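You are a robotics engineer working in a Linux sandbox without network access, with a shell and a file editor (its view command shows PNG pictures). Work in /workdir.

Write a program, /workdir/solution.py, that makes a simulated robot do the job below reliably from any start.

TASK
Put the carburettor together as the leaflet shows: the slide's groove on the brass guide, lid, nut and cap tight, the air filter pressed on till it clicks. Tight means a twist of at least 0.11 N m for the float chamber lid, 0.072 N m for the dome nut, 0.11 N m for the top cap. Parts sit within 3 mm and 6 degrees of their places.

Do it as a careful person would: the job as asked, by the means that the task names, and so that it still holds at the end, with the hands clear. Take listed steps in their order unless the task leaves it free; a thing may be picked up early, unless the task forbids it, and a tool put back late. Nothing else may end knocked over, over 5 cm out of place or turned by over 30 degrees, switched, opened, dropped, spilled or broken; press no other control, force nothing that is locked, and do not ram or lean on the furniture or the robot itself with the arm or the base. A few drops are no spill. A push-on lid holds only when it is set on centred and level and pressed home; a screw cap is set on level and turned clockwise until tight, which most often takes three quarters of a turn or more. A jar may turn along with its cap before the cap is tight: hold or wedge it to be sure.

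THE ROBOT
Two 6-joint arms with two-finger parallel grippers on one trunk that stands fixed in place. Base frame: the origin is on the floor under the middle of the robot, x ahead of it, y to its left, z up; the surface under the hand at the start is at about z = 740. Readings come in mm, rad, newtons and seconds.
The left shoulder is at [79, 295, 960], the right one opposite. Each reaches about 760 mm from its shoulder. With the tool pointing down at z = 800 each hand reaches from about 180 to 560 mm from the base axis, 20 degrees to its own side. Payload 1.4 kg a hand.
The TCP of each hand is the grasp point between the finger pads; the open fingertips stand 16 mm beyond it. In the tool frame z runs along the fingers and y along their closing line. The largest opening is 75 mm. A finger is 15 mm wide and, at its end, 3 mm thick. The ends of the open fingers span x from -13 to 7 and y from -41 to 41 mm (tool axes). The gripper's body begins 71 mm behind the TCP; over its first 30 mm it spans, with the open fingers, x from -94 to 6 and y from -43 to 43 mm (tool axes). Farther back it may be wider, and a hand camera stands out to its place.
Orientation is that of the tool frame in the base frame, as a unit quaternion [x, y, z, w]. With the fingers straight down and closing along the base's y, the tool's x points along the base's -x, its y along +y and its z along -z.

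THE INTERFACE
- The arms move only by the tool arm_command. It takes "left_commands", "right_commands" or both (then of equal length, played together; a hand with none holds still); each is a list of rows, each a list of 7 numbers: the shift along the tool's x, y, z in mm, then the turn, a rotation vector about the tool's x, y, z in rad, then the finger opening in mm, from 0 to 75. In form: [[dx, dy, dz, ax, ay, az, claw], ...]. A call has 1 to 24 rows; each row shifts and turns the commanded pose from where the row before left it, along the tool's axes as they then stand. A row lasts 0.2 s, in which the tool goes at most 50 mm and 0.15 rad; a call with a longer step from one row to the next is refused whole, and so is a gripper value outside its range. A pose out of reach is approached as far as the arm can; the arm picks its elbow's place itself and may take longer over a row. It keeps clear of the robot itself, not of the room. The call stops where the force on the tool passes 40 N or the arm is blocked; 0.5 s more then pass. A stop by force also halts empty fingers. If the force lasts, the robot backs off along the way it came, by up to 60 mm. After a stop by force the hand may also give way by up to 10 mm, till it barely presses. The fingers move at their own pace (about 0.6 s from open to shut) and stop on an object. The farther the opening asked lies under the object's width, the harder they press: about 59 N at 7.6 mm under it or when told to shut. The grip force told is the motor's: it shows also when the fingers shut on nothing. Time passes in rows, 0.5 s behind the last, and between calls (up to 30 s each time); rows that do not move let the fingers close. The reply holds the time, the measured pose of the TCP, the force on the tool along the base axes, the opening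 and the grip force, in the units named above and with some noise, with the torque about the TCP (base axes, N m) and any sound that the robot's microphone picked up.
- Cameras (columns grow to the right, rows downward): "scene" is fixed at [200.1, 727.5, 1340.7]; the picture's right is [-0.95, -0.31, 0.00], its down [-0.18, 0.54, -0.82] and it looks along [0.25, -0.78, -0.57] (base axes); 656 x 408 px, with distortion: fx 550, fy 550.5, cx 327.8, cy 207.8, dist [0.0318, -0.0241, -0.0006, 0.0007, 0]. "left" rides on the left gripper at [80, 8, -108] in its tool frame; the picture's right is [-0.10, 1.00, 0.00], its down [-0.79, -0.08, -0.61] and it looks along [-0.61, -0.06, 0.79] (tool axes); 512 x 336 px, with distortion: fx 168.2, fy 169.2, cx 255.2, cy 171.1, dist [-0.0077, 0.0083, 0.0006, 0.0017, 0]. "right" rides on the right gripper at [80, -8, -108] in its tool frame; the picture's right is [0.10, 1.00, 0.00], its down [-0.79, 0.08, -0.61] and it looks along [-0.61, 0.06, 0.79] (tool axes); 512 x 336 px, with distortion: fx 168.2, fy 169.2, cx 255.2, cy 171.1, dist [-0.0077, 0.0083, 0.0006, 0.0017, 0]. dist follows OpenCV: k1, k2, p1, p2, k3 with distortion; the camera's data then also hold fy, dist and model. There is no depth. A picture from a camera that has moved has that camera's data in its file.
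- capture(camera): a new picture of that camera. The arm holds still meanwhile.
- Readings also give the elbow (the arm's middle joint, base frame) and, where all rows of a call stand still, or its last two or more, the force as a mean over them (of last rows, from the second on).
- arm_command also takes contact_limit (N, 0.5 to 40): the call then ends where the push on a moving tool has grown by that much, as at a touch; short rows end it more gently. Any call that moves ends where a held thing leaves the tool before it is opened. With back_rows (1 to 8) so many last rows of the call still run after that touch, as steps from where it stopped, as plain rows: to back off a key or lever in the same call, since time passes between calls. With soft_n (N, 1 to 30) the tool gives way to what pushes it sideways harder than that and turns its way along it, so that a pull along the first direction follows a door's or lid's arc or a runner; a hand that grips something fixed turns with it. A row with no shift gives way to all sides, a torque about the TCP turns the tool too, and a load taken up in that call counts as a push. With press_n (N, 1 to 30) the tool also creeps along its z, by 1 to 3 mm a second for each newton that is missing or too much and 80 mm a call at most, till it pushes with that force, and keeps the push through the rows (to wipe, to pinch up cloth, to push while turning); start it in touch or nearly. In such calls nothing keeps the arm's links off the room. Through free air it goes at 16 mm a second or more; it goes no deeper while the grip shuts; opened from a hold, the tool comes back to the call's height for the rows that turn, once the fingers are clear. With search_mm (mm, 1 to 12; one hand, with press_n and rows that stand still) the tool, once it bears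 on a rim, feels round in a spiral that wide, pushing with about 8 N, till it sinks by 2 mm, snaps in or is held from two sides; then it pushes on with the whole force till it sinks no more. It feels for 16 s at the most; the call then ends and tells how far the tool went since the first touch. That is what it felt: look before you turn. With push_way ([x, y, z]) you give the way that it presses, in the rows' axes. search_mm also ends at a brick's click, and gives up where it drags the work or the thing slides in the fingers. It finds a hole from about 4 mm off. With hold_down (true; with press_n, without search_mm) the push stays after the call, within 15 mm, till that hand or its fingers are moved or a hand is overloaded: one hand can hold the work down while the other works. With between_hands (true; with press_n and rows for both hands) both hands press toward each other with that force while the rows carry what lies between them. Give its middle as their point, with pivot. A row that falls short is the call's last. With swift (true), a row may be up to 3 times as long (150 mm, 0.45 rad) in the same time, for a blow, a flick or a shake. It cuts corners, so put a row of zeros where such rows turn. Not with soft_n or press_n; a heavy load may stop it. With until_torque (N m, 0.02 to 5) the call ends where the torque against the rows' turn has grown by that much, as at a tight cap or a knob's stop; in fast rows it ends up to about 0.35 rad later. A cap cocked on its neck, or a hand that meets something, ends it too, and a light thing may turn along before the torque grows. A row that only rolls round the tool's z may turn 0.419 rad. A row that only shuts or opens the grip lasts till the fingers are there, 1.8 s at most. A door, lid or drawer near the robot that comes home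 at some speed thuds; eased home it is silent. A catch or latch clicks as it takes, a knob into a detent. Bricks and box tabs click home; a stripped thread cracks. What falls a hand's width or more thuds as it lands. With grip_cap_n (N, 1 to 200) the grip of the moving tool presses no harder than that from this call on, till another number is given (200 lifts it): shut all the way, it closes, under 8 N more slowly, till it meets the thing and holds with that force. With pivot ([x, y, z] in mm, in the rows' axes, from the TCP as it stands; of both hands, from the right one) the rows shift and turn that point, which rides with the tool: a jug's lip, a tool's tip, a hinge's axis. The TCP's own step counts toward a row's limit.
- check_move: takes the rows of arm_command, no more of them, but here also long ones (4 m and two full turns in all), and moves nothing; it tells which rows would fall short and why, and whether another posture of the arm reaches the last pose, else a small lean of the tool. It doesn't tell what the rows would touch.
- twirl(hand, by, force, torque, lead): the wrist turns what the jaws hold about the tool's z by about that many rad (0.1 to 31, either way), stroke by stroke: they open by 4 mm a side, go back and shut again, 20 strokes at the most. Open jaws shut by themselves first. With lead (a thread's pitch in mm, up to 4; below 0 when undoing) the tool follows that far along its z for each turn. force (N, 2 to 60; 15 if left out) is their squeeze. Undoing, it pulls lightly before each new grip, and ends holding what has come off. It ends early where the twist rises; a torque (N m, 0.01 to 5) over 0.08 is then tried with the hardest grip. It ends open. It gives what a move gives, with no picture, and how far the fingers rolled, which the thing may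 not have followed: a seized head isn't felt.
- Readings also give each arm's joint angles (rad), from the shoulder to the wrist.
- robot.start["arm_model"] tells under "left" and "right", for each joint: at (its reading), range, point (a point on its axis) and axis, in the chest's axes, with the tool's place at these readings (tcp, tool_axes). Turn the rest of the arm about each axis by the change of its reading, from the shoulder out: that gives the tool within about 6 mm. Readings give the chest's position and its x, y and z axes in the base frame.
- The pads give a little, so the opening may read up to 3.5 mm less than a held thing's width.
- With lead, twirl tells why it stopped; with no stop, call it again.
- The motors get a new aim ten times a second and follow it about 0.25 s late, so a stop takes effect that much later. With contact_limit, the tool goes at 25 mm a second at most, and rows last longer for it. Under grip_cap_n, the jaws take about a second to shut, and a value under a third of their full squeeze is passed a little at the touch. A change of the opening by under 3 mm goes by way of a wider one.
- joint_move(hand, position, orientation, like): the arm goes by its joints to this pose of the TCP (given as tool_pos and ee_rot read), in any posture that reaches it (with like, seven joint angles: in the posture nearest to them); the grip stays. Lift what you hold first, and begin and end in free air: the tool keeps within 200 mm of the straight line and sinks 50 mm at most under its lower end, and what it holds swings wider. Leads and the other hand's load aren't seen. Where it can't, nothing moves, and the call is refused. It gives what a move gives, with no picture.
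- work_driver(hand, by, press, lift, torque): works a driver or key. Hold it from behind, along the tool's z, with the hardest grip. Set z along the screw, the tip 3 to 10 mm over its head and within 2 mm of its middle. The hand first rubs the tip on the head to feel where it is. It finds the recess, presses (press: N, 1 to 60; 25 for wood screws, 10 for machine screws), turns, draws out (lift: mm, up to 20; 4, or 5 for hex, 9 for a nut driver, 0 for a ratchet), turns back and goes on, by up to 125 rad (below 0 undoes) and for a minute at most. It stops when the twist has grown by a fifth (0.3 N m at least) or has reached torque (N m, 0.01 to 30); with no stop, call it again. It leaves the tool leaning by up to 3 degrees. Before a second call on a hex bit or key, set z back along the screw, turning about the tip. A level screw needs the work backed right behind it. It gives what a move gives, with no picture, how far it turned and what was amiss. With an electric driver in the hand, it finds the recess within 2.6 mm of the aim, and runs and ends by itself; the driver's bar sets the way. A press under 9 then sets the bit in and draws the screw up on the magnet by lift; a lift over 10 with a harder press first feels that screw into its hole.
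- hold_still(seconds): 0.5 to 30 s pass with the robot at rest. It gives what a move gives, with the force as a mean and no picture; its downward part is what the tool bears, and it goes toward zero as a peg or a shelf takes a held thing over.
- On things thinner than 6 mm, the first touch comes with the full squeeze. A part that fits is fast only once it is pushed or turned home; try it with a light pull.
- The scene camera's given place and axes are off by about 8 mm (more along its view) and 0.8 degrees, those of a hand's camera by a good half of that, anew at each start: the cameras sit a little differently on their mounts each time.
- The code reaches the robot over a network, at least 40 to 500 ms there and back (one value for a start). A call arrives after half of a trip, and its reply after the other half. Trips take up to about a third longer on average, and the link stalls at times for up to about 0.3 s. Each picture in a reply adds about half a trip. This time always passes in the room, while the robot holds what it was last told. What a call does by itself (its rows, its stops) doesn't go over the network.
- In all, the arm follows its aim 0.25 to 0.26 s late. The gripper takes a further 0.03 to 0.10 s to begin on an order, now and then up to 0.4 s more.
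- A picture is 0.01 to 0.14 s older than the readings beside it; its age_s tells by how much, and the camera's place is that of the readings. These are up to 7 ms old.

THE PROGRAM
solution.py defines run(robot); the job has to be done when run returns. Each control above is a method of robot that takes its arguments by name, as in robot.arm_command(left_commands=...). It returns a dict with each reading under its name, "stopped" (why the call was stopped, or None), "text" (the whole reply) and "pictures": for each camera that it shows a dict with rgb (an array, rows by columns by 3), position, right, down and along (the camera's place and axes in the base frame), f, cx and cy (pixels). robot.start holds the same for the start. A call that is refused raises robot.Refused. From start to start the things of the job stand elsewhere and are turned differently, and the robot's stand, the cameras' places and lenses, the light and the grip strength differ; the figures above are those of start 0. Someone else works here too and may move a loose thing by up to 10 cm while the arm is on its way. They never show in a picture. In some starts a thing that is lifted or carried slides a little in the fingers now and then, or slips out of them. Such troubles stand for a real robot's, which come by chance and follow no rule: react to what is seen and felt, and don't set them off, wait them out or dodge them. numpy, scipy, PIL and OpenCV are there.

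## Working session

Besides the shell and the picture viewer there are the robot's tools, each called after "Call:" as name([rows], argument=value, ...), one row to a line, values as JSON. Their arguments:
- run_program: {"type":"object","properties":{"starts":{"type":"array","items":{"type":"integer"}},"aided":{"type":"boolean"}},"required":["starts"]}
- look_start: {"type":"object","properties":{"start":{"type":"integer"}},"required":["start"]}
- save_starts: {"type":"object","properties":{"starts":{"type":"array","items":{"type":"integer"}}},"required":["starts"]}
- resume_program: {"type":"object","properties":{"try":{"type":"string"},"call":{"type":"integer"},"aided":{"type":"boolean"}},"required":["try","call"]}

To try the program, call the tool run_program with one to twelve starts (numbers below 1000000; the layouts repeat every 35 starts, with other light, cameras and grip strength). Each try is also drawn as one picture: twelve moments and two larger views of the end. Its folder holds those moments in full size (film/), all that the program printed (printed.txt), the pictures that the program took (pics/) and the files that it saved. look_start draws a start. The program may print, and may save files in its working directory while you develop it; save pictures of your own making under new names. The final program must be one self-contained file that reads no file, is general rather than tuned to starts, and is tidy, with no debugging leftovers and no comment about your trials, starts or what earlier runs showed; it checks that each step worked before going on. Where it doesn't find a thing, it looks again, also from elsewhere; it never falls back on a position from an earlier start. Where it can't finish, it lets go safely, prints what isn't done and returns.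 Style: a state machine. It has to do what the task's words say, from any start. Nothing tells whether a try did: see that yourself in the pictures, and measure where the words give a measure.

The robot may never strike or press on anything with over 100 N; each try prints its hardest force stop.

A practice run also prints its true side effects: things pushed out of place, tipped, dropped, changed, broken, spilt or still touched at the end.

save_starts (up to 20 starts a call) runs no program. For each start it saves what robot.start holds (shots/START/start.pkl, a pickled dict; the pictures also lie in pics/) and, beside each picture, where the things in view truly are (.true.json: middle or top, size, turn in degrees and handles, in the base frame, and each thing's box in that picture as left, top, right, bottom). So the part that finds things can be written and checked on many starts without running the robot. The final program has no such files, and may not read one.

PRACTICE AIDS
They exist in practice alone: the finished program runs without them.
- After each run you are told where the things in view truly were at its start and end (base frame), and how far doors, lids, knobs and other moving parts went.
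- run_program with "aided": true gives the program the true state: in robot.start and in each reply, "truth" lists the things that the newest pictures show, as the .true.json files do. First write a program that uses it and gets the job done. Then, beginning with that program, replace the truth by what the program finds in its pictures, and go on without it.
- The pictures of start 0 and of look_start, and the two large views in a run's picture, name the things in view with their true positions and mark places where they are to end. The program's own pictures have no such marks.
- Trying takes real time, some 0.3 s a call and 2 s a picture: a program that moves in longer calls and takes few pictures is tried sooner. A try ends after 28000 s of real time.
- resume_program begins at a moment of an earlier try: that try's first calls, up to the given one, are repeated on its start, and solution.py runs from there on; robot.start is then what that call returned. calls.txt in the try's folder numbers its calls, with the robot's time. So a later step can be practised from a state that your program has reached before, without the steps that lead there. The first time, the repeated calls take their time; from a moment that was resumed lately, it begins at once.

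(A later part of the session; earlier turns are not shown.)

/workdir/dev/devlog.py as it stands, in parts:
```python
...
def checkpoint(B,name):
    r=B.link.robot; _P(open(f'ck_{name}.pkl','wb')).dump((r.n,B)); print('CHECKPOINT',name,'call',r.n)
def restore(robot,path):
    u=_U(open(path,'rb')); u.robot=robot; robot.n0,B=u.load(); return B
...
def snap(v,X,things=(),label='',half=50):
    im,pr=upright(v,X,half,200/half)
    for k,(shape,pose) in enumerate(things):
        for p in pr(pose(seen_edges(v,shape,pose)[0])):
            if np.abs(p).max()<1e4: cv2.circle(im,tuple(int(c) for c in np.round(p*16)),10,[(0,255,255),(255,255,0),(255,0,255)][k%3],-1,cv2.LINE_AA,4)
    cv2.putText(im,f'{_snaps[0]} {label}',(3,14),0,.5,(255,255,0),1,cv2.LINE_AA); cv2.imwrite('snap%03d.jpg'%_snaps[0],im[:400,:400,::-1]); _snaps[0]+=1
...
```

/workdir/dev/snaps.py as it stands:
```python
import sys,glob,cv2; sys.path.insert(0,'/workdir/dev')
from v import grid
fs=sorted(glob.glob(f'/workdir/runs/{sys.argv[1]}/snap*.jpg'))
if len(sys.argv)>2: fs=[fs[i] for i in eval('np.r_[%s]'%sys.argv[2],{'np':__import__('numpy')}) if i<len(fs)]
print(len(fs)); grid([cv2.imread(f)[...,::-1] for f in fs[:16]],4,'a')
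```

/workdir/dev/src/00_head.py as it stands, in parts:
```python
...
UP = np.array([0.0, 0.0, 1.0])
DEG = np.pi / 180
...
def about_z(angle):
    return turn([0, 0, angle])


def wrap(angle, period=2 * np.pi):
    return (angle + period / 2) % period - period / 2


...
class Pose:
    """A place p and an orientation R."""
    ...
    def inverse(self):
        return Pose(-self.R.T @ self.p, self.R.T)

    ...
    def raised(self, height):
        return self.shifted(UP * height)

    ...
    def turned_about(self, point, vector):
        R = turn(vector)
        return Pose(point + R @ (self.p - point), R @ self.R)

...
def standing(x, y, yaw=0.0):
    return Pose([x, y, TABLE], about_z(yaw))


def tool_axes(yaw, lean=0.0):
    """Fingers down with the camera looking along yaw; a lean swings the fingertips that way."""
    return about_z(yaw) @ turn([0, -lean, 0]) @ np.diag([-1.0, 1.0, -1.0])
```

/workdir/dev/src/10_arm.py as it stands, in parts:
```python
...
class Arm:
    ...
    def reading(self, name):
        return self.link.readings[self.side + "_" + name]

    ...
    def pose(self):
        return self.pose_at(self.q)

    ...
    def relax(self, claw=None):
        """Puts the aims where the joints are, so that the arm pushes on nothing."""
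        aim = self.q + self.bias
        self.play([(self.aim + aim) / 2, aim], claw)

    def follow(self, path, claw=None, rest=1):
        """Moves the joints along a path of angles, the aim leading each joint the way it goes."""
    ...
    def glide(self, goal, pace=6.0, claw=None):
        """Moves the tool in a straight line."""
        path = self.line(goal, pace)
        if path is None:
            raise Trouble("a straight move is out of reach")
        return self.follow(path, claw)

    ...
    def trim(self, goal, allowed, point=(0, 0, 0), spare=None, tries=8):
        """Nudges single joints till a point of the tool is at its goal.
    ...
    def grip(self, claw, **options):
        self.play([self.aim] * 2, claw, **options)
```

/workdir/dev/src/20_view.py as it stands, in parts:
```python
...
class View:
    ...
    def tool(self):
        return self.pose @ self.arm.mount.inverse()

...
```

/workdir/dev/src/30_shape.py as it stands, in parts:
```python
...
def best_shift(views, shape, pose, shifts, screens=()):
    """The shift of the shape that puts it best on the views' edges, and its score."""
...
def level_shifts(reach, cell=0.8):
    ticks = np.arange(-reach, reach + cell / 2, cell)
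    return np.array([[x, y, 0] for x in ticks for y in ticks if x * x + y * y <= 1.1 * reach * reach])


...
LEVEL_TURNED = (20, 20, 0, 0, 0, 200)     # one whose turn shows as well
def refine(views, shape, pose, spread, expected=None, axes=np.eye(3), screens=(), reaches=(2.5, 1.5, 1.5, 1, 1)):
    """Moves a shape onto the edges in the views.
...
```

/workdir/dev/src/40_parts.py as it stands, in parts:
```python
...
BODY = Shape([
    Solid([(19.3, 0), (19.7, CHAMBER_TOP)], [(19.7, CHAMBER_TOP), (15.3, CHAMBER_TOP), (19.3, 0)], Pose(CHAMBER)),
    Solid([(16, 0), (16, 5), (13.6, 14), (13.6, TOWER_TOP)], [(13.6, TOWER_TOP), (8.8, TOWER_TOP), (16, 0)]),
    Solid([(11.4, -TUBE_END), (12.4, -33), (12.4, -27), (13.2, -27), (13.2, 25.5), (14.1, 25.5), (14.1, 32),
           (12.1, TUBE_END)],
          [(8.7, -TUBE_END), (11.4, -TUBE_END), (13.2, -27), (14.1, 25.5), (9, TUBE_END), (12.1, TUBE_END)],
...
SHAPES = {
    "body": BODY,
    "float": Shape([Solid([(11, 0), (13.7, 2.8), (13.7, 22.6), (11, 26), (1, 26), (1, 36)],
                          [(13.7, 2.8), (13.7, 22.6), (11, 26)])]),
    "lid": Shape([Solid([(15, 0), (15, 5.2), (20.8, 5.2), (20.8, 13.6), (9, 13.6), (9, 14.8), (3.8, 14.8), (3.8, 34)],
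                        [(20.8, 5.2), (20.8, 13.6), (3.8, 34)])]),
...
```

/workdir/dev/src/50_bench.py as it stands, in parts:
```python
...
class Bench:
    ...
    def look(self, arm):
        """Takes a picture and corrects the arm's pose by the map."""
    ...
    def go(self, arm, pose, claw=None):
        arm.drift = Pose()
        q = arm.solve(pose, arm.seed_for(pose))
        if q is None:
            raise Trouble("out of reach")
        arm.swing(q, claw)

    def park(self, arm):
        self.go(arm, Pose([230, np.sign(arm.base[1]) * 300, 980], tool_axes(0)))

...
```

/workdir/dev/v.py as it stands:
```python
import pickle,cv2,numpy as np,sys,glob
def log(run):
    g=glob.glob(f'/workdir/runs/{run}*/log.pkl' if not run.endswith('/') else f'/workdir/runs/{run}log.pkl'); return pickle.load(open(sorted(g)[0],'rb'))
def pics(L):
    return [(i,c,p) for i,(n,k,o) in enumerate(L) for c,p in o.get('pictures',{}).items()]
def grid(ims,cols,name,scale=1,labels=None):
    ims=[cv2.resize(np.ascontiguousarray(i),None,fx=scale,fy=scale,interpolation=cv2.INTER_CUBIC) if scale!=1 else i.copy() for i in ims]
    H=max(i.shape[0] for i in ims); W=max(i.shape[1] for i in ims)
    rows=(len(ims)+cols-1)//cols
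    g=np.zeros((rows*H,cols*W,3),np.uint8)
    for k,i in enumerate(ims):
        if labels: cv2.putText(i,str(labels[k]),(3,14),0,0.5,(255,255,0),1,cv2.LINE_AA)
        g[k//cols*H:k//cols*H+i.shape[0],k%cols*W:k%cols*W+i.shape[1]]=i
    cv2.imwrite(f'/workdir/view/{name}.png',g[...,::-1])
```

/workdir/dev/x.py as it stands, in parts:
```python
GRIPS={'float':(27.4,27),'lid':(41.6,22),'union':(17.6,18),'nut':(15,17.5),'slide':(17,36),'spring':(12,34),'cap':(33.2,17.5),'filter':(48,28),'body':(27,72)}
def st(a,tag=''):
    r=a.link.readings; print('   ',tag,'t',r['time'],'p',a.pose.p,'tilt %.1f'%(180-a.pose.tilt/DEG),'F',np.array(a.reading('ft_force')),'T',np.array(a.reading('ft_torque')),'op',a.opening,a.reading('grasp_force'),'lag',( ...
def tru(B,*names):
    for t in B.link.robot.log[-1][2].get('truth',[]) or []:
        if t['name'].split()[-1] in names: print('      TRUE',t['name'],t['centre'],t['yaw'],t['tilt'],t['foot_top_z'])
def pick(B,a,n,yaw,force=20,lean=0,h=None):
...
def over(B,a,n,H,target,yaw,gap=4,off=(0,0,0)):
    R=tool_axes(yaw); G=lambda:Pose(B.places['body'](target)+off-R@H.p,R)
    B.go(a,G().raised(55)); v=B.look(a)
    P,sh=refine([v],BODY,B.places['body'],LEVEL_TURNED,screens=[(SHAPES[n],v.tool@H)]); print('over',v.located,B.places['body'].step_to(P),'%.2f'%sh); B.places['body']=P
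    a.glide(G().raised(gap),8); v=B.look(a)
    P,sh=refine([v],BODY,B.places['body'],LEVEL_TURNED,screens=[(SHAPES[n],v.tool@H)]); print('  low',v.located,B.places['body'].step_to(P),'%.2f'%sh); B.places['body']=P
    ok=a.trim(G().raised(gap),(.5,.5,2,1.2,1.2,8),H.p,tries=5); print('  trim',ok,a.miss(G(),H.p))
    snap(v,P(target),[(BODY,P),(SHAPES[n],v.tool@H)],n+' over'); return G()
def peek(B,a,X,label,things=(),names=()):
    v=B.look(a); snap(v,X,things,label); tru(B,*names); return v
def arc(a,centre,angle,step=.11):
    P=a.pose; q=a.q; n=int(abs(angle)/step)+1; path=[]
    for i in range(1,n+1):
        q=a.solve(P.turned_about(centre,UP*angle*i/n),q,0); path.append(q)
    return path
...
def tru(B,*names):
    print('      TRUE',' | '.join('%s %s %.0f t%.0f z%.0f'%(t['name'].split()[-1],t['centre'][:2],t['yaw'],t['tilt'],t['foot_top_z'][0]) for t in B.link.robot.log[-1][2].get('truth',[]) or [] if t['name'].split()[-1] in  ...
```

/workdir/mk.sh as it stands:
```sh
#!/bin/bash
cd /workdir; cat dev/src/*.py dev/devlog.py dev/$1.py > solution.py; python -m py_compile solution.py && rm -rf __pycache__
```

```bash
cd /workdir
cd dev; cat > e10.py <<'E'
exec(open('/workdir/dev/x.py').read())
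def find_body(B,a,guess,screens=()):
    v=B.look(a); P,s=best_shift([v],BODY,guess,level_shifts(12,1.2)); P,sh=refine([v],BODY,P,LEVEL_TURNED,screens=[(s,P@p) for s,p in screens]); B.places['body']=P; print('body',P.p,P.yaw/DEG,sh); snap(v,P.p+UP*50,[(BODY,P)],'body')
def main(robot):
    B=restore(robot,'/workdir/runs/020_start0/ck_nut.pkl'); L,R=B.arms
    L.glide(L.pose.raised(50),10)
    B.go(L,Pose([430,110,870],tool_axes(-100*DEG)))
    find_body(B,L,standing(418,93,-120*DEG))
    B.places['slide'].R=about_z(119*DEG)
    GRIPS['slide']=(17,38)
    H=pick(B,L,'slide',-61*DEG,force=20)
    G=over(B,L,'slide',H,np.array([0,0,76]),B.places['body'].yaw+np.pi)
    checkpoint(B,'slideover')
    for d in (-10,-7,-7):
        L.glide(L.pose.raised(d),3); st(L,'d%d'%d)
    X=B.places['body']([0,0,76])
    peek(B,L,X,'in',[(SHAPES['slide'],L.pose@H)],['slide','body'])
    L.relax(); L.grip(36); peek(B,L,X,'open',[],['slide','body'])
    L.glide(L.pose.raised(30),8); peek(B,L,X,'up',[],['slide','body'])
    checkpoint(B,'slide')
E
../mk.sh e10
```

```text
(no output)
```

Call:
resume_program(try="020_start0", call=351, aided=true)

```text
start 0: the program ran to its end; ended at 758 s after 35 calls; force stops 0; side effects: none; picture: runs/021_start0/film.png
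truly, at the start (base frame, mm): carburettor body middle [416.0, 129.0, 778.0], turned 180.0 degrees; brass float middle [384.0, -61.0, 758.0], turned 13.0 degrees; fuel union middle [295.0, 170.0, 745.0], turned 158.0 degrees; throttle slide middle [287.0, -36.0, 757.0], turned 119.0 degrees; slide spring middle [496.0, -111.0, 755.0], turned -169.0 degrees; float chamber lid middle [266.0, 62.0, 757.0], turned 159.0 degrees; dome nut middle [509.0, 177.0, 748.0], turned 75.0 degrees; top cap middle [523.0, -29.0, 754.0], turned -26.0 degrees; air filter middle [431.0, 10.0, 754.0], turned -180.0 degrees; sprocket middle [525.0, 390.0, 761.0], turned -70.0 degrees; wheel hub middle [525.0, 555.0, 768.0], turned -90.0 degrees
truly, at the end (base frame, mm): carburettor body middle [427.0, 109.0, 778.0], turned -120.0 degrees; fuel union middle [440.0, 141.0, 807.0], turned -111.0 degrees; throttle slide middle [414.0, 94.0, 781.0], turned -121.0 degrees; slide spring middle [496.0, -111.0, 755.0], turned -169.0 degrees; float chamber lid middle [437.0, 134.0, 802.0], turned -65.0 degrees; dome nut middle [437.0, 134.0, 822.0], turned 72.0 degrees; top cap middle [523.0, -29.0, 754.0], turned -26.0 degrees; air filter middle [431.0, 10.0, 754.0], turned -180.0 degrees; carburettor leaflet middle [753.0, 73.0, 873.0], turned -86.0 degrees; sprocket middle [525.0, 390.0, 761.0], turned -70.0 degrees
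body [420.23  93.7  740.  ] -120.72048089154208 0.39021242650825777
pick slide 162 [ 0.09 -0.13  0.  ] 0.56
    at t 721.4 p [292.22 -34.97 776.91] tilt 0.5 F [ 4.4 -6.6 -3.3] T [ 0.11 -0.06 -0.09] op 41.0 0.1 lag [  2. -40.  -1.  -5. -14.   6.]
  down 126 [-0.05  0.14  0.  ] 0.51 in tool [-1.18 -0.24 36.9 ]
    shut t 724.5 p [292.14 -35.32 777.26] tilt 0.4 F [ 4.7 -4.8 -0.3] T [ 0.05 -0.02 -0.03] op 16.3 17.0 lag [  1. -39.  -1.  -4. -14.   6.]
  shut 142 0.53 [-1.11 -0.49 37.34]
  up 202 0.51 [ 0.04 -0.14 -0.   -0.   -0.   -0.  ]
    up t 728.5 p [293.09 -36.82 860.92] tilt 0.5 F [ 0.9  1.4 -4.9] T [-0.09 -0.15 -0.06] op 16.3 16.2 lag [  7. -32. -36.  33. -13.  10.]
over 275 [-0.16 -0.11  0.    0.    0.    1.88] 0.44
  low 263 [-0.11  0.21  0.    0.    0.   -0.24] 0.42
  trim False [-0.09 -0.62 -3.94]
CHECKPOINT slideover call 377
    d-10 t 750.0 p [419.48  93.13 846.32] tilt 0.8 F [ 0.7 -1.   3. ] T [-0.02  0.13 -0.09] op 16.3 16.0 lag [-12.  26.   2.  -9.  19.  13.]
    d-7 t 751.5 p [419.22  93.1  841.01] tilt 1.1 F [ 0.  -0.8  3.6] T [ 0.07  0.08 -0.06] op 16.3 16.8 lag [-12.  36.  -6.  -5.  19.   9.]
    d-7 t 753.1 p [419.38  92.95 833.87] tilt 1.0 F [ 0.5 -0.5  3.4] T [ 0.01  0.12 -0.11] op 16.3 16.3 lag [-12.  31.  -0. -10.  19.  10.]
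      TRUE body [427.0, 109.0] -120 t0 z740 | slide [414.0, 95.0] -121 t1 z796
      TRUE body [427.0, 109.0] -120 t0 z740 | slide [414.0, 94.0] -121 t0 z764
      TRUE body [427.0, 109.0] -120 t0 z740 | slide [414.0, 94.0] -121 t0 z764
CHECKPOINT slide call 386
calls 386 pics 10 real 63 s cpu 3
```

```bash
cd /workdir; python dev/snaps.py 021_start0
```

```text
7
```

View /workdir/view/a.png

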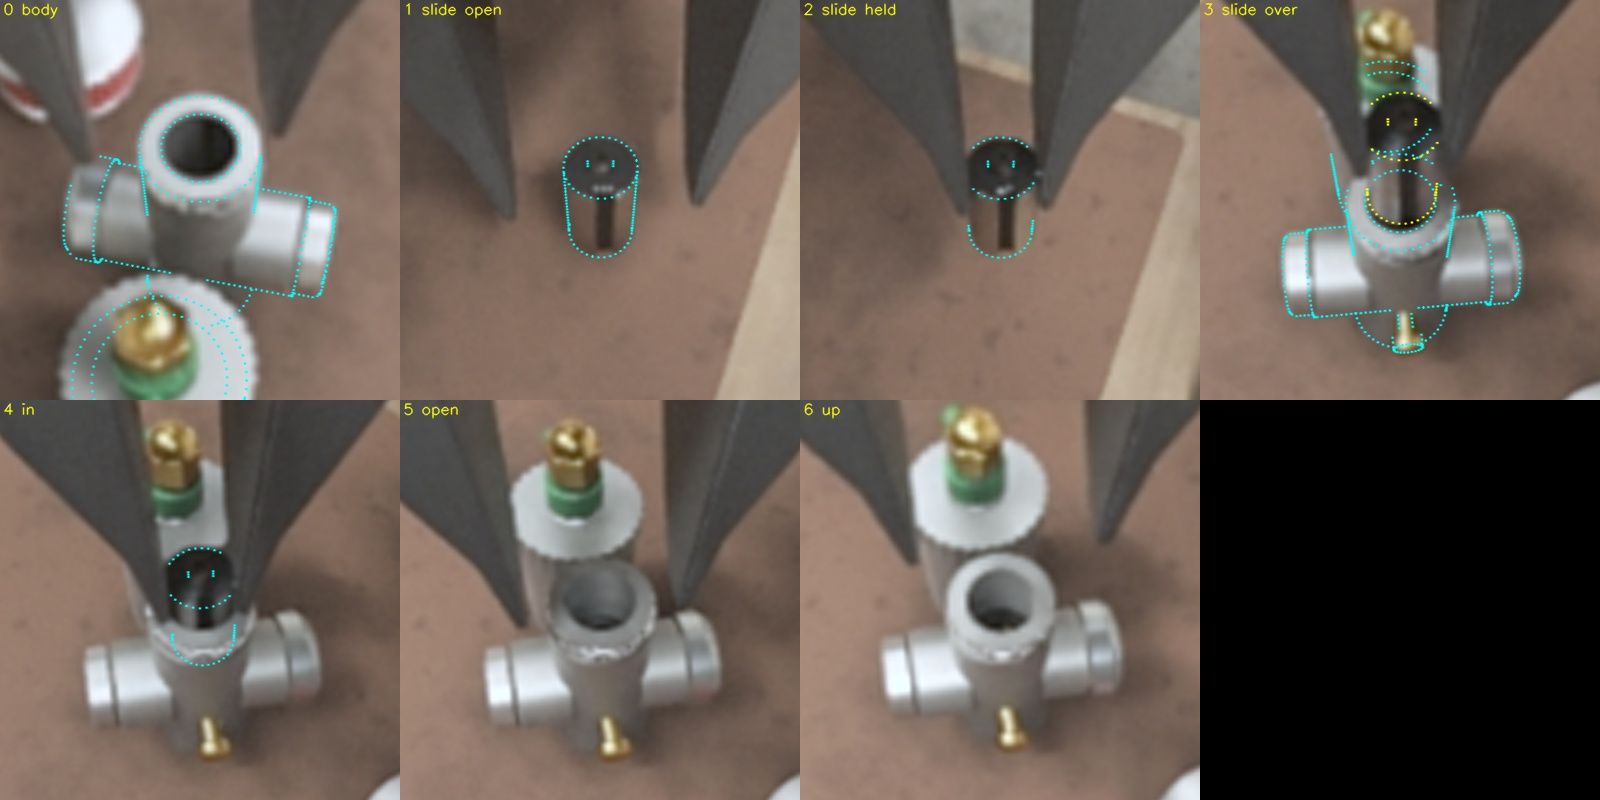

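```bash
cd /workdir/dev; cat > e11.py <<'E'
exec(open('/workdir/dev/x.py').read())
def main(robot):
    B=restore(robot,'/workdir/runs/021_start0/ck_slideover.pkl'); L,R=B.arms
    X=B.places['body']([0,0,76]); y0=L.pose.yaw
    L.glide(L.pose.raised(-8),3)
    for off in(25,12,7,-7,-12):
        L.follow(arc(L,X,wrap(y0+off*DEG-L.pose.yaw),.05)); z=L.pose.p[2]
        L.glide(L.pose.raised(833-z),3); st(L,'off %d'%off); B.look(L); tru(B,'slide','body')
        L.glide(L.pose.raised(848-L.pose.p[2]),3)
E
../mk.sh e11
```

```text
(no output)
```

Call:
resume_program(try="021_start0", call=377, aided=true)

```text
start 0: the program ran to its end; ended at 780 s after 21 calls; force stops 0; side effects: cb slide is still touched; picture: runs/022_start0/film.png
truly, at the start (base frame, mm): carburettor body middle [416.0, 129.0, 778.0], turned 180.0 degrees; brass float middle [384.0, -61.0, 758.0], turned 13.0 degrees; fuel union middle [295.0, 170.0, 745.0], turned 158.0 degrees; throttle slide middle [287.0, -36.0, 757.0], turned 119.0 degrees; slide spring middle [496.0, -111.0, 755.0], turned -169.0 degrees; float chamber lid middle [266.0, 62.0, 757.0], turned 159.0 degrees; dome nut middle [509.0, 177.0, 748.0], turned 75.0 degrees; top cap middle [523.0, -29.0, 754.0], turned -26.0 degrees; air filter middle [431.0, 10.0, 754.0], turned -180.0 degrees; sprocket middle [525.0, 390.0, 761.0], turned -70.0 degrees; wheel hub middle [525.0, 555.0, 768.0], turned -90.0 degrees
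truly, at the end (base frame, mm): carburettor body middle [443.0, 85.0, 775.0], turned -161.0 degrees; fuel union middle [478.0, 78.0, 799.0], turned -159.0 degrees; throttle slide middle [429.0, 49.0, 831.0], turned -138.0 degrees; slide spring middle [496.0, -111.0, 755.0], turned -169.0 degrees; float chamber lid middle [471.0, 79.0, 796.0], turned -114.0 degrees; dome nut middle [475.0, 65.0, 810.0], turned 28.0 degrees; top cap middle [523.0, -29.0, 754.0], turned -26.0 degrees; air filter middle [431.0, 10.0, 754.0], turned -180.0 degrees; carburettor leaflet middle [753.0, 73.0, 873.0], turned -86.0 degrees; sprocket middle [525.0, 390.0, 761.0], turned -70.0 degrees
    off 25 t 754.9 p [427.46  88.1  851.48] tilt 3.5 F [-0.1 -0.3 10.6] T [ 0.07  0.02 -0.07] op 16.3 17.2 lag [  9.  60.  29. -25.  26.  11.]
      TRUE body [431.0, 105.0] -120 t8 z736 | slide [422.0, 87.0] -99 t8 z814
    off 12 t 761.0 p [453.16  67.56 844.74] tilt 11.5 F [ 1.1 -1.8  7.7] T [0.1  0.   0.07] op 16.3 17.0 lag [-12.  50.  28.  57.   6. -13.]
      TRUE body [447.0, 93.0] -122 t36 z727 | slide [451.0, 66.0] -113 t14 z806
    off 7 t 766.0 p [457.19  59.61 833.66] tilt 13.4 F [ 1.6 -2.6  5.8] T [0.09 0.01 0.09] op 16.3 17.2 lag [-12.  40.  21.  30.   9. -19.]
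      TRUE body [449.0, 91.0] -136 t49 z726 | slide [453.0, 58.0] -118 t16 z795
    off -7 t 771.9 p [439.52  56.3  835.72] tilt 11.8 F [-0.5  1.2  5.7] T [0.12 0.07 0.09] op 16.3 16.4 lag [  8.  40.  12.  -2.  -7. -17.]
      TRUE body [441.0, 87.0] -146 t48 z722 | slide [435.0, 52.0] -132 t16 z797
    off -12 t 777.1 p [437.14  52.53 837.22] tilt 12.6 F [ 1.4 -1.   4.6] T [0.18 0.03 0.07] op 16.3 16.6 lag [ 10.  39.  12.  13. -10. -16.]
      TRUE body [445.0, 83.0] -160 t51 z727 | slide [432.0, 48.0] -138 t17 z799
calls 398 pics 5 real 67 s cpu 2
```

```bash
cd /workdir/dev; cat > e12.py <<'E'
exec(open('/workdir/dev/x.py').read())
def main(robot):
    B=restore(robot,'/workdir/runs/021_start0/ck_slide.pkl'); L,R=B.arms
    L.glide(L.pose.raised(30),10); B.park(L)
    GRIPS['spring']=(12,38)
    H=pick(B,R,'spring',0*DEG,force=10)
    B.places['body']=B.places['body']; X=B.places['body']([0,0,76])
    G=over(B,R,'spring',H,np.array([0,0,76]),50*DEG)
    checkpoint(B,'springover')
    for d in (-10,-7,-7):
        R.glide(R.pose.raised(d),3); st(R,'d%d'%d)
    peek(B,R,X,'in',[(SHAPES['spring'],R.pose@H)],['spring','slide','body'])
    R.relax(); R.grip(36); peek(B,R,X,'open',[],['spring','slide','body'])
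    R.glide(R.pose.raised(30),8); peek(B,R,X,'up',[],['spring','slide','body'])
    checkpoint(B,'spring')
    R.glide(R.pose.raised(20),8)
    H=pick(B,R,'cap',30*DEG,force=40)
    G=over(B,R,'cap',H,np.array([0,0,90]),110*DEG)
    checkpoint(B,'capover')
    for d in (-8,-6,-6):
        R.glide(R.pose.raised(d),3); st(R,'d%d'%d); peek(B,R,X,'in',[(SHAPES['cap'],R.pose@H)],['spring','cap','body'])
    checkpoint(B,'capin')
E
../mk.sh e12
```

```text
(no output)
```

Call:
resume_program(try="021_start0", call=386, aided=true)

```text
start 0: the program ran to its end; ended at 795 s after 17 calls; force stops 0; side effects: cb spring is still touched; picture: runs/023_start0/film.png
truly, at the start (base frame, mm): carburettor body middle [416.0, 129.0, 778.0], turned 180.0 degrees; brass float middle [384.0, -61.0, 758.0], turned 13.0 degrees; fuel union middle [295.0, 170.0, 745.0], turned 158.0 degrees; throttle slide middle [287.0, -36.0, 757.0], turned 119.0 degrees; slide spring middle [496.0, -111.0, 755.0], turned -169.0 degrees; float chamber lid middle [266.0, 62.0, 757.0], turned 159.0 degrees; dome nut middle [509.0, 177.0, 748.0], turned 75.0 degrees; top cap middle [523.0, -29.0, 754.0], turned -26.0 degrees; air filter middle [431.0, 10.0, 754.0], turned -180.0 degrees; sprocket middle [525.0, 390.0, 761.0], turned -70.0 degrees; wheel hub middle [525.0, 555.0, 768.0], turned -90.0 degrees
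truly, at the end (base frame, mm): carburettor body middle [427.0, 109.0, 778.0], turned -120.0 degrees; fuel union middle [440.0, 141.0, 807.0], turned -111.0 degrees; throttle slide middle [414.0, 94.0, 781.0], turned -121.0 degrees; slide spring middle [476.0, -121.0, 844.0], turned -168.0 degrees; float chamber lid middle [437.0, 134.0, 802.0], turned -65.0 degrees; dome nut middle [437.0, 134.0, 822.0], turned 72.0 degrees; top cap middle [523.0, -29.0, 754.0], turned -26.0 degrees; air filter middle [431.0, 10.0, 754.0], turned -180.0 degrees; carburettor leaflet middle [753.0, 73.0, 873.0], turned -86.0 degrees; sprocket middle [525.0, 390.0, 761.0], turned -70.0 degrees
pick spring 206 [ 0.71 -1.04  0.  ] 0.51
    at t 787.3 p [ 501.42 -114.87  774.3 ] tilt 0.8 F [15.4  5.6 -2.3] T [0.06 0.2  0.09] op 36.1 0.0 lag [  5. -35.   2. -16.  21.  13.]
  down 147 [-0.75  0.85  0.  ] 0.54 in tool [-0.93  2.77 34.27]
    shut t 790.7 p [ 501.22 -116.03  774.28] tilt 0.7 F [-0.4 -0.5  0.4] T [0.07 0.08 0.05] op 11.8 12.7 lag [  7. -30.  -9. -10.  22.  13.]
  shut 162 0.34 [-1.51  1.03 34.39]
  up 211 0.25 [-0.17  0.23  0.   -0.   -0.   -0.  ]
    up t 794.9 p [ 480.08 -122.86  863.11] tilt 0.8 F [12.8  5.6 -0.1] T [ 0.18 -0.06  0.06] op 11.8 13.0 lag [  5. -34.  17.  20.  19.  11.]
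Traceback (most recent call last):
  File "solution.py", line 1061, in run
    try: main(robot)
         ~~~~^^^^^^^
  File "solution.py", line 1071, in main
    G=over(B,R,'spring',H,np.array([0,0,76]),50*DEG)
  File "<string>", line 23, in over
  File "solution.py", line 983, in go
    raise Trouble("out of reach")
<run_path>.Trouble: out of reach
calls 403 pics 4 real 32 s cpu 1
```

```bash
cd /workdir; head -c 1800 runs/023_start0/printed.txt; python dev/snaps.py 023_start0
```

```text
pick spring 206 [ 0.71 -1.04  0.  ] 0.51
    at t 787.3 p [ 501.42 -114.87  774.3 ] tilt 0.8 F [15.4  5.6 -2.3] T [0.06 0.2  0.09] op 36.1 0.0 lag [  5. -35.   2. -16.  21.  13.]
  down 147 [-0.75  0.85  0.  ] 0.54 in tool [-0.93  2.77 34.27]
    shut t 790.7 p [ 501.22 -116.03  774.28] tilt 0.7 F [-0.4 -0.5  0.4] T [0.07 0.08 0.05] op 11.8 12.7 lag [  7. -30.  -9. -10.  22.  13.]
  shut 162 0.34 [-1.51  1.03 34.39]
  up 211 0.25 [-0.17  0.23  0.   -0.   -0.   -0.  ]
    up t 794.9 p [ 480.08 -122.86  863.11] tilt 0.8 F [12.8  5.6 -0.1] T [ 0.18 -0.06  0.06] op 11.8 13.0 lag [  5. -34.  17.  20.  19.  11.]
Traceback (most recent call last):
  File "solution.py", line 1061, in run
    try: main(robot)
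         ~~~~^^^^^^^
  File "solution.py", line 1071, in main
    G=over(B,R,'spring',H,np.array([0,0,76]),50*DEG)
  File "<string>", line 23, in over
  File "solution.py", line 983, in go
    raise Trouble("out of reach")
<run_path>.Trouble: out of reach
calls 403 pics 4 real 32 s cpu 1
2
```

View /workdir/view/a.png

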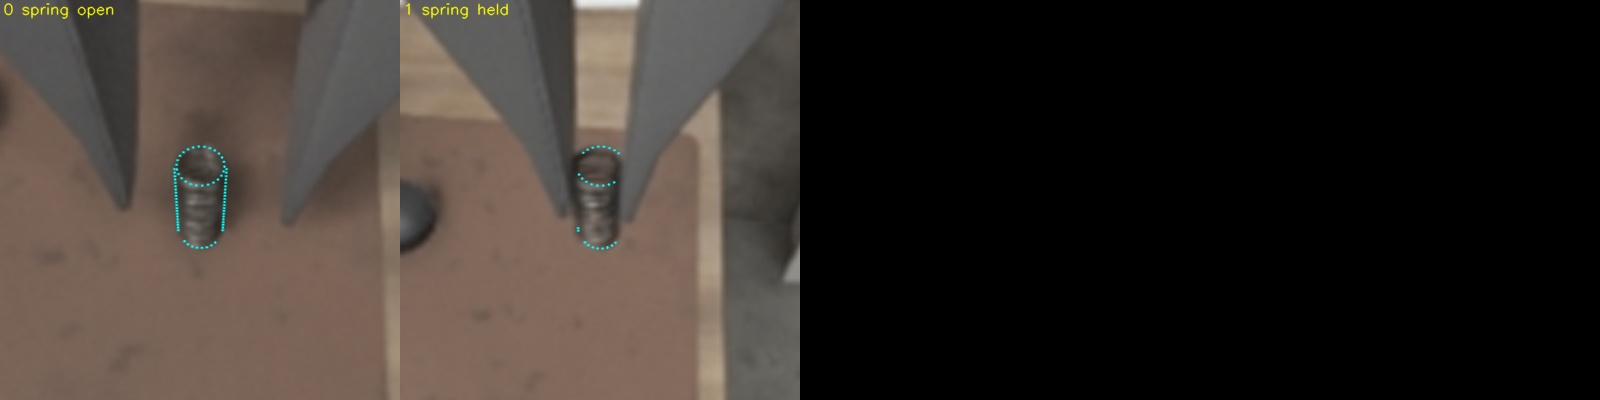

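```bash
cd /workdir/dev; cat >> x.py <<'E'
def lower(a,z,step=4):
    keep=a.bias.copy(),a.friction.copy(); stuck=0; xy=a.pose.p[:2]; R=a.pose.R; zs=[]
    while a.pose.p[2]>z+1 and stuck<2:
        z0=a.pose.p[2]; a.glide(Pose([*xy,max(z0-step,z-1)],R),step/2); a.bias,a.friction=keep[0].copy(),keep[1].copy()
        stuck=stuck+1 if z0-a.pose.p[2]<1 else 0; zs.append(a.pose.p[2])
    print('   lower',np.array(zs),'xy',a.pose.p[:2]-xy,'F',np.array(a.reading('ft_force')))
E
cat > e11.py <<'E'
exec(open('/workdir/dev/x.py').read())
def main(robot):
    B=restore(robot,'/workdir/runs/021_start0/ck_slideover.pkl'); L,R=B.arms
    X=B.places['body']([0,0,76]); S=L.pose
    for off in(6,-6,10,-10,16):
        G=S.turned_about(X,UP*off*DEG); L.glide(G,4); L.trim(G,(.5,.5,2,1.2,1.2,1),(-1,0,37),tries=5); print('off',off,wrap(L.pose.yaw-S.yaw)/DEG)
        lower(L,840); B.look(L); tru(B,'slide','body')
        L.glide(L.pose.raised(858-L.pose.p[2]),4)
        v=B.look(L); P,sh=refine([v],BODY,B.places['body'],LEVEL_TURNED,screens=[(SHAPES['slide'],v.tool@Pose((-1,0,37),np.diag([-1,1,-1])))]); S=P@B.places['body'].inverse()@S; B.places['body']=P; X=P([0,0,76])
E
../mk.sh e11
```

```text
(no output)
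```

Call:
resume_program(try="021_start0", call=377, aided=true)

```text
start 0: the program ran to its end; ended at 834 s after 52 calls; force stops 0; side effects: cb slide is still touched; picture: runs/024_start0/film.png
truly, at the start (base frame, mm): carburettor body middle [416.0, 129.0, 778.0], turned 180.0 degrees; brass float middle [384.0, -61.0, 758.0], turned 13.0 degrees; fuel union middle [295.0, 170.0, 745.0], turned 158.0 degrees; throttle slide middle [287.0, -36.0, 757.0], turned 119.0 degrees; slide spring middle [496.0, -111.0, 755.0], turned -169.0 degrees; float chamber lid middle [266.0, 62.0, 757.0], turned 159.0 degrees; dome nut middle [509.0, 177.0, 748.0], turned 75.0 degrees; top cap middle [523.0, -29.0, 754.0], turned -26.0 degrees; air filter middle [431.0, 10.0, 754.0], turned -180.0 degrees; sprocket middle [525.0, 390.0, 761.0], turned -70.0 degrees; wheel hub middle [525.0, 555.0, 768.0], turned -90.0 degrees
truly, at the end (base frame, mm): carburettor body middle [427.0, 109.0, 778.0], turned -121.0 degrees; fuel union middle [440.0, 140.0, 807.0], turned -111.0 degrees; throttle slide middle [414.0, 95.0, 837.0], turned -107.0 degrees; float chamber lid middle [437.0, 133.0, 802.0], turned -65.0 degrees; dome nut middle [437.0, 133.0, 822.0], turned 71.0 degrees; top cap middle [523.0, -29.0, 754.0], turned -26.0 degrees; air filter middle [431.0, 10.0, 754.0], turned -180.0 degrees; sprocket middle [525.0, 390.0, 761.0], turned -70.0 degrees; carburettor leaflet middle [753.0, 73.0, 873.0], turned -86.0 degrees
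off 6 5.216627335656736
   lower [852.43 847.16 842.42 838.54] xy [-0.47 -1.02] F [-0.7 -0.6  3.3]
      TRUE body [427.0, 109.0] -120 t0 z740 | slide [413.0, 95.0] -116 t1 z801
off -6 -6.074091015046845
   lower [854.01 849.58 845.14 840.6 ] xy [-0.5  -0.59] F [ 0.9 -0.2  3.8]
      TRUE body [427.0, 109.0] -120 t0 z740 | slide [413.0, 94.0] -128 t1 z802
off 10 10.37234157809109
   lower [854.97 852.75 852.44 852.35] xy [0.14 0.01] F [-0.7 -1.4  4.7]
      TRUE body [427.0, 109.0] -120 t0 z740 | slide [414.0, 95.0] -111 t1 z814
off -10 -10.38169740492645
   lower [853.86 851.95 850.87 849.28 849.1  848.91] xy [-0.46 -0.27] F [-1.9  0.6  4.5]
      TRUE body [427.0, 109.0] -121 t0 z740 | slide [414.0, 94.0] -133 t1 z810
off 16 15.434254477505664
   lower [853.27 853.09 852.9 ] xy [ 0.19 -0.19] F [-0.6 -1.2  4.6]
      TRUE body [427.0, 109.0] -121 t0 z740 | slide [414.0, 96.0] -107 t1 z815
calls 429 pics 10 real 125 s cpu 4
```

```bash
cd /workdir/dev; cat > e12.py <<'E'
exec(open('/workdir/dev/x.py').read())
def main(robot):
    B=restore(robot,'/workdir/runs/021_start0/ck_slide.pkl'); L,R=B.arms
    L.glide(L.pose.raised(30),10); B.park(L)
    GRIPS['spring']=(12,38); X=B.places['body']([0,0,76])
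    for n in('spring','cap'):
        H=pick(B,R,n,0*DEG,force=10 if n=='spring' else 40)
        G=Pose([400,-80 if n=='spring' else -20,740]+UP*H.p[2],tool_axes(0)); B.go(R,G.raised(50)); R.glide(G.raised(8)); lower(R,G.p[2]-1); R.relax(); R.grip(60); B.places[n]=standing(*(R.pose@H).p[:2]); R.glide(R.pose.raised(100),15)
    B.park(R)
    H=pick(B,L,'spring',-120*DEG,force=10)
    G=over(B,L,'spring',H,np.array([0,0,76]),-30*DEG)
    checkpoint(B,'springover')
    lower(L,816+18)
    peek(B,L,X,'in',[(SHAPES['spring'],L.pose@H)],['spring','slide','body'])
    L.relax(); L.grip(36); peek(B,L,X,'open',[],['spring','slide','body'])
    L.glide(L.pose.raised(30),8); peek(B,L,X,'up',[],['spring','slide','body'])
    checkpoint(B,'spring')
    L.glide(L.pose.raised(20),8)
    H=pick(B,L,'cap',-100*DEG,force=40)
    G=over(B,L,'cap',H,np.array([0,0,90]),60*DEG)
    checkpoint(B,'capover')
    lower(L,816+H.p[2]-8); peek(B,L,X,'in',[(SHAPES['cap'],L.pose@H)],['spring','cap','body'])
    checkpoint(B,'capin')
E
../mk.sh e12
```

```text
(no output)
```

Call:
resume_program(try="021_start0", call=386, aided=true)

```text
start 0: the program ran to its end; ended at 813 s after 25 calls; force stops 0; side effects: none; picture: runs/025_start0/film.png
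truly, at the start (base frame, mm): carburettor body middle [416.0, 129.0, 778.0], turned 180.0 degrees; brass float middle [384.0, -61.0, 758.0], turned 13.0 degrees; fuel union middle [295.0, 170.0, 745.0], turned 158.0 degrees; throttle slide middle [287.0, -36.0, 757.0], turned 119.0 degrees; slide spring middle [496.0, -111.0, 755.0], turned -169.0 degrees; float chamber lid middle [266.0, 62.0, 757.0], turned 159.0 degrees; dome nut middle [509.0, 177.0, 748.0], turned 75.0 degrees; top cap middle [523.0, -29.0, 754.0], turned -26.0 degrees; air filter middle [431.0, 10.0, 754.0], turned -180.0 degrees; sprocket middle [525.0, 390.0, 761.0], turned -70.0 degrees; wheel hub middle [525.0, 555.0, 768.0], turned -90.0 degrees
truly, at the end (base frame, mm): carburettor body middle [427.0, 109.0, 778.0], turned -120.0 degrees; fuel union middle [440.0, 141.0, 807.0], turned -111.0 degrees; throttle slide middle [414.0, 94.0, 781.0], turned -121.0 degrees; slide spring middle [393.0, -80.0, 755.0], turned -168.0 degrees; float chamber lid middle [437.0, 134.0, 802.0], turned -65.0 degrees; dome nut middle [437.0, 134.0, 822.0], turned 72.0 degrees; top cap middle [523.0, -29.0, 754.0], turned -26.0 degrees; air filter middle [431.0, 10.0, 754.0], turned -180.0 degrees; carburettor leaflet middle [753.0, 73.0, 873.0], turned -86.0 degrees; sprocket middle [525.0, 390.0, 761.0], turned -70.0 degrees
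pick spring 211 [ 0.69 -0.51  0.  ] 0.39
    at t 786.8 p [ 502.36 -112.33  773.87] tilt 0.8 F [10.8  5.4 -2.3] T [-0.15  0.11 -0.07] op 36.1 0.0 lag [ -9. -35.  -3. -13. -21. -14.]
  down 160 [-0.36  0.48  0.  ] 0.57 in tool [-0.3  -0.52 33.87]
    shut t 789.7 p [ 503.27 -112.11  774.2 ] tilt 0.9 F [ 7.6  3.8 -0.8] T [-0.11  0.08 -0.06] op 11.8 19.2 lag [ -9. -33.  -5.  -9. -21. -12.]
  shut 169 0.56 [ 0.36 -1.41 34.28]
  up 206 0.42 [ 0.33  0.15  0.   -0.   -0.    0.  ]
    up t 793.9 p [ 481.48 -120.51  862.47] tilt 1.1 F [12.7  5.   0.3] T [-0.02 -0.19 -0.08] op 11.8 18.8 lag [ -6. -37.  19.  20. -19. -12.]
   lower [777.06 773.99] xy [-0.5  -0.33] F [-0.3 -1.   4.9]
Traceback (most recent call last):
  File "solution.py", line 1061, in run
    try: main(robot)
         ~~~~^^^^^^^
  File "solution.py", line 1070, in main
    H=pick(B,R,n,0*DEG,force=10 if n=='spring' else 40)
  File "<string>", line 11, in pick
  File "solution.py", line 424, in glide
    raise Trouble("a straight move is out of reach")
<run_path>.Trouble: a straight move is out of reach
calls 411 pics 4 real 51 s cpu 2
```

```bash
cd /workdir; python dev/snaps.py 025_start0 4:20
```

```text
0Traceback (most recent call last):
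  File "/workdir/dev/snaps.py", line 5, in <module>
    print(len(fs)); grid([cv2.imread(f)[...,::-1] for f in fs[:16]],4,'a')
                    ~~~~^^^^^^^^^^^^^^^^^^^^^^^^^^^^^^^^^^^^^^^^^^^^^^^^^^
  File "/workdir/dev/v.py", line 8, in grid
    H=max(i.shape[0] for i in ims); W=max(i.shape[1] for i in ims)
ValueError: max() iterable argument is empty
```

View /workdir/view/a.png

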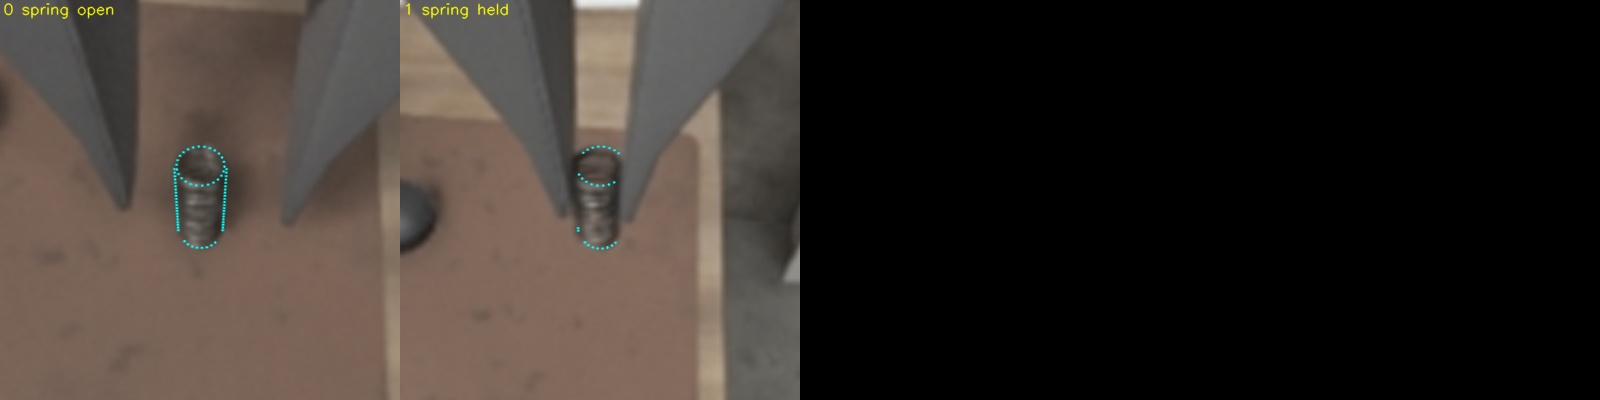

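```bash
cd /workdir/dev; python - <<'E'
s=open('e12.py').read()
s=s.replace("H=pick(B,R,n,0*DEG,force=10 if n=='spring' else 40)","H=pick(B,R,n,25*DEG,force=10 if n=='spring' else 40,lean=20*DEG,h=36 if n=='spring' else 20)")
s=s.replace("G=Pose([400,-80 if n=='spring' else -20,740]+UP*H.p[2],tool_axes(0));","G=Pose([380,-40 if n=='spring' else 20,740]-tool_axes(.5,20*DEG)@H.p+[0,0,0] if n=='spring' else [345,25,740]-tool_axes(.5,20*DEG)@H.p,tool_axes(.5,20*DEG));")
s=s.replace("R.grip(60);","R.grip(60); B.look(R); tru(B,n);")
open('e12.py','w').write(s)
E
../mk.sh e12
```

```text
(no output)
```

Call:
resume_program(try="021_start0", call=386, aided=true)

```text
start 0: the program ran to its end; ended at 974 s after 117 calls; force stops 0; side effects: cb top is still touched; picture: runs/026_start0/film.png
truly, at the start (base frame, mm): carburettor body middle [416.0, 129.0, 778.0], turned 180.0 degrees; brass float middle [384.0, -61.0, 758.0], turned 13.0 degrees; fuel union middle [295.0, 170.0, 745.0], turned 158.0 degrees; throttle slide middle [287.0, -36.0, 757.0], turned 119.0 degrees; slide spring middle [496.0, -111.0, 755.0], turned -169.0 degrees; float chamber lid middle [266.0, 62.0, 757.0], turned 159.0 degrees; dome nut middle [509.0, 177.0, 748.0], turned 75.0 degrees; top cap middle [523.0, -29.0, 754.0], turned -26.0 degrees; air filter middle [431.0, 10.0, 754.0], turned -180.0 degrees; sprocket middle [525.0, 390.0, 761.0], turned -70.0 degrees; wheel hub middle [525.0, 555.0, 768.0], turned -90.0 degrees
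truly, at the end (base frame, mm): carburettor body middle [427.0, 109.0, 778.0], turned -120.0 degrees; fuel union middle [440.0, 141.0, 807.0], turned -111.0 degrees; float chamber lid middle [437.0, 134.0, 802.0], turned -65.0 degrees; dome nut middle [437.0, 134.0, 822.0], turned 72.0 degrees; top cap middle [413.0, 94.0, 828.0], turned 138.0 degrees; air filter middle [431.0, 10.0, 754.0], turned -180.0 degrees; sprocket middle [525.0, 390.0, 761.0], turned -70.0 degrees; carburettor leaflet middle [753.0, 73.0, 873.0], turned -86.0 degrees
5 17.19]
  up 170 0.71 [-0.08  0.53  0.    0.   -0.    0.  ]
    up t 839.0 p [525.43 -31.81 860.73] tilt 19.1 F [-0.1 -0.2 -4.4] T [-0.03 -0.19 -0.06] op 32.7 34.2 lag [ -2. -35. -29.  31. -21.  -5.]
   lower [759.94 759.63 759.61] xy [-0.91 -0.72] F [-1.4 -2.4  7.3]
      TRUE cap [338.0, 23.0] -22 t0 z740
pick spring 153 [0.04 0.19 0.  ] 0.61
    at t 887.9 p [382.9  -36.78 773.69] tilt 0.8 F [-2.3  0.8  3.3] T [ 0.1  -0.02  0.09] op 36.1 0.1 lag [-14.  21.  -2.  -4. -12.  -8.]
  down 108 [0.32 0.02 0.  ] 0.54 in tool [-1.71  1.86 33.66]
    shut t 891.5 p [382.95 -36.58 773.48] tilt 0.8 F [-1.1  0.8  2.6] T [0.1  0.   0.06] op 12.2 11.8 lag [-13.  21.  -3.  -3. -11.  -8.]
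  shut 115 0.46 [-2.52  1.7  33.35]
  up 194 0.41 [ 1.2   0.08 -0.   -0.    0.   -0.  ]
    up t 895.8 p [371.66 -21.28 860.04] tilt 1.1 F [ 7.5 -8.9 -0.1] T [-0.01 -0.16  0.01] op 12.2 12.7 lag [ -7. -30.   2.  32. -11.  -3.]
over 328 [ 0.11  0.12  0.    0.    0.   -2.5 ] 0.45
  low 344 [0.   0.09 0.   0.   0.   2.26] 0.42
  trim False [-1.25  0.52 -3.49]
CHECKPOINT springover call 464
   lower [847.93 847.47 846.22 843.44 843.16 843.05] xy [ 1.39 -0.71] F [-9.   3.6  0.7]
      TRUE body [427.0, 109.0] -120 t0 z740 | slide [414.0, 94.0] -121 t0 z764 | spring [415.0, 93.0] -75 t2 z809
      TRUE body [427.0, 109.0] -120 t0 z740 | spring [415.0, 93.0] -78 t0 z794
      TRUE body [427.0, 109.0] -120 t0 z740 | spring [415.0, 93.0] -78 t0 z794
CHECKPOINT spring call 476
pick cap 164 [-0.32  0.65  0.  ] 0.64
    at t 941.5 p [344.29  23.61 756.8 ] tilt 0.3 F [0.7 0.4 3.1] T [ 0.14 -0.05 -0.04] op 57.0 0.1 lag [  7.  32.  -3.  -3. -16.  14.]
  down 96 [-0.33  0.19  0.  ] 0.52 in tool [-1.25 -0.18 16.8 ]
    shut t 943.8 p [343.48  23.61 756.59] tilt 0.1 F [-0.5  0.9  4.8] T [-0.1  -0.01 -0.03] op 32.3 34.1 lag [  7.  31.  -3.  -4. -13.  10.]
  shut 99 0.61 [-1.71 -0.23 16.52]
  up 218 0.60 [ 0.06 -0.3   0.    0.    0.   -0.  ]
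    up t 948.2 p [346.15  20.63 862.43] tilt 0.7 F [ 0.8  0.9 -4.5] T [-0.02 -0.19 -0.05] op 32.3 33.9 lag [ 12. -27. -35.  35. -13.  14.]
over 310 [ 0.06 -0.21  0.    0.    0.   -0.01] 0.43
  low 287 [0.2  0.1  0.   0.   0.   1.49] 0.37
  trim True [-0.35 -0.31 -3.24]
CHECKPOINT capover call 494
   lower [846.1  842.37 837.7  834.41 833.   830.23 830.27 830.17] xy [-0.75 -0.73] F [ 1.9 -2.9  6.8]
      TRUE body [427.0, 109.0] -120 t0 z740 | spring [415.0, 94.0] -78 t1 z794 | cap [413.0, 94.0] 138 t0 z813
CHECKPOINT capin call 503
calls 503 pics 26 real 241 s cpu 8
```

```bash
cd /workdir; grep -v "^    [asu][thp]" runs/026_start0/printed.txt | head -c 1500;  python dev/snaps.py 026_start0
```

```text
pick spring 124 [-0.06 -0.22  0.  ] 0.65
  down 82 [-0.05 -0.29  0.  ] 0.70 in tool [12.08  0.95 30.36]
  shut 96 0.76 [12.03  0.97 30.14]
  up 151 0.80 [-0.03  0.68  0.    0.   -0.   -0.  ]
   lower [779.05 776.61 774.26 773.12 773.12 773.09] xy [1.09 1.44] F [0.1 0.6 6.6]
      TRUE spring [378.0, -38.0] -165 t0 z740
pick cap 136 [-0.07  0.13  0.  ] 0.70
  down 84 [ 0.04 -0.    0.  ] 0.70 in tool [ 4.85  1.42 17.25]
  shut 107 0.69 [ 4.6   0.65 17.19]
  up 170 0.71 [-0.08  0.53  0.    0.   -0.    0.  ]
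   lower [759.94 759.63 759.61] xy [-0.91 -0.72] F [-1.4 -2.4  7.3]
      TRUE cap [338.0, 23.0] -22 t0 z740
pick spring 153 [0.04 0.19 0.  ] 0.61
  down 108 [0.32 0.02 0.  ] 0.54 in tool [-1.71  1.86 33.66]
  shut 115 0.46 [-2.52  1.7  33.35]
  up 194 0.41 [ 1.2   0.08 -0.   -0.    0.   -0.  ]
over 328 [ 0.11  0.12  0.    0.    0.   -2.5 ] 0.45
  low 344 [0.   0.09 0.   0.   0.   2.26] 0.42
  trim False [-1.25  0.52 -3.49]
CHECKPOINT springover call 464
   lower [847.93 847.47 846.22 843.44 843.16 843.05] xy [ 1.39 -0.71] F [-9.   3.6  0.7]
      TRUE body [427.0, 109.0] -120 t0 z740 | slide [414.0, 94.0] -121 t0 z764 | spring [415.0, 93.0] -75 t2 z809
      TRUE body [427.0, 109.0] -120 t0 z740 | spring [415.0, 93.0] -78 t0 z794
      TRUE body [427.0, 109.0] -120 t0 z740 | spring [415.0, 93.0] -78 t0 z794
CHECKPOINT spring call 476
pick cap 164 [-0.32  0.65  0.  ] 0.64
  down 96 [-0.33  0.19  0.  ] 0.52 in tool [-1.25 -0.18 16.8 ]
  shut 99 0.61 [-1.71 -0.23 16.52]
  up 2114
```

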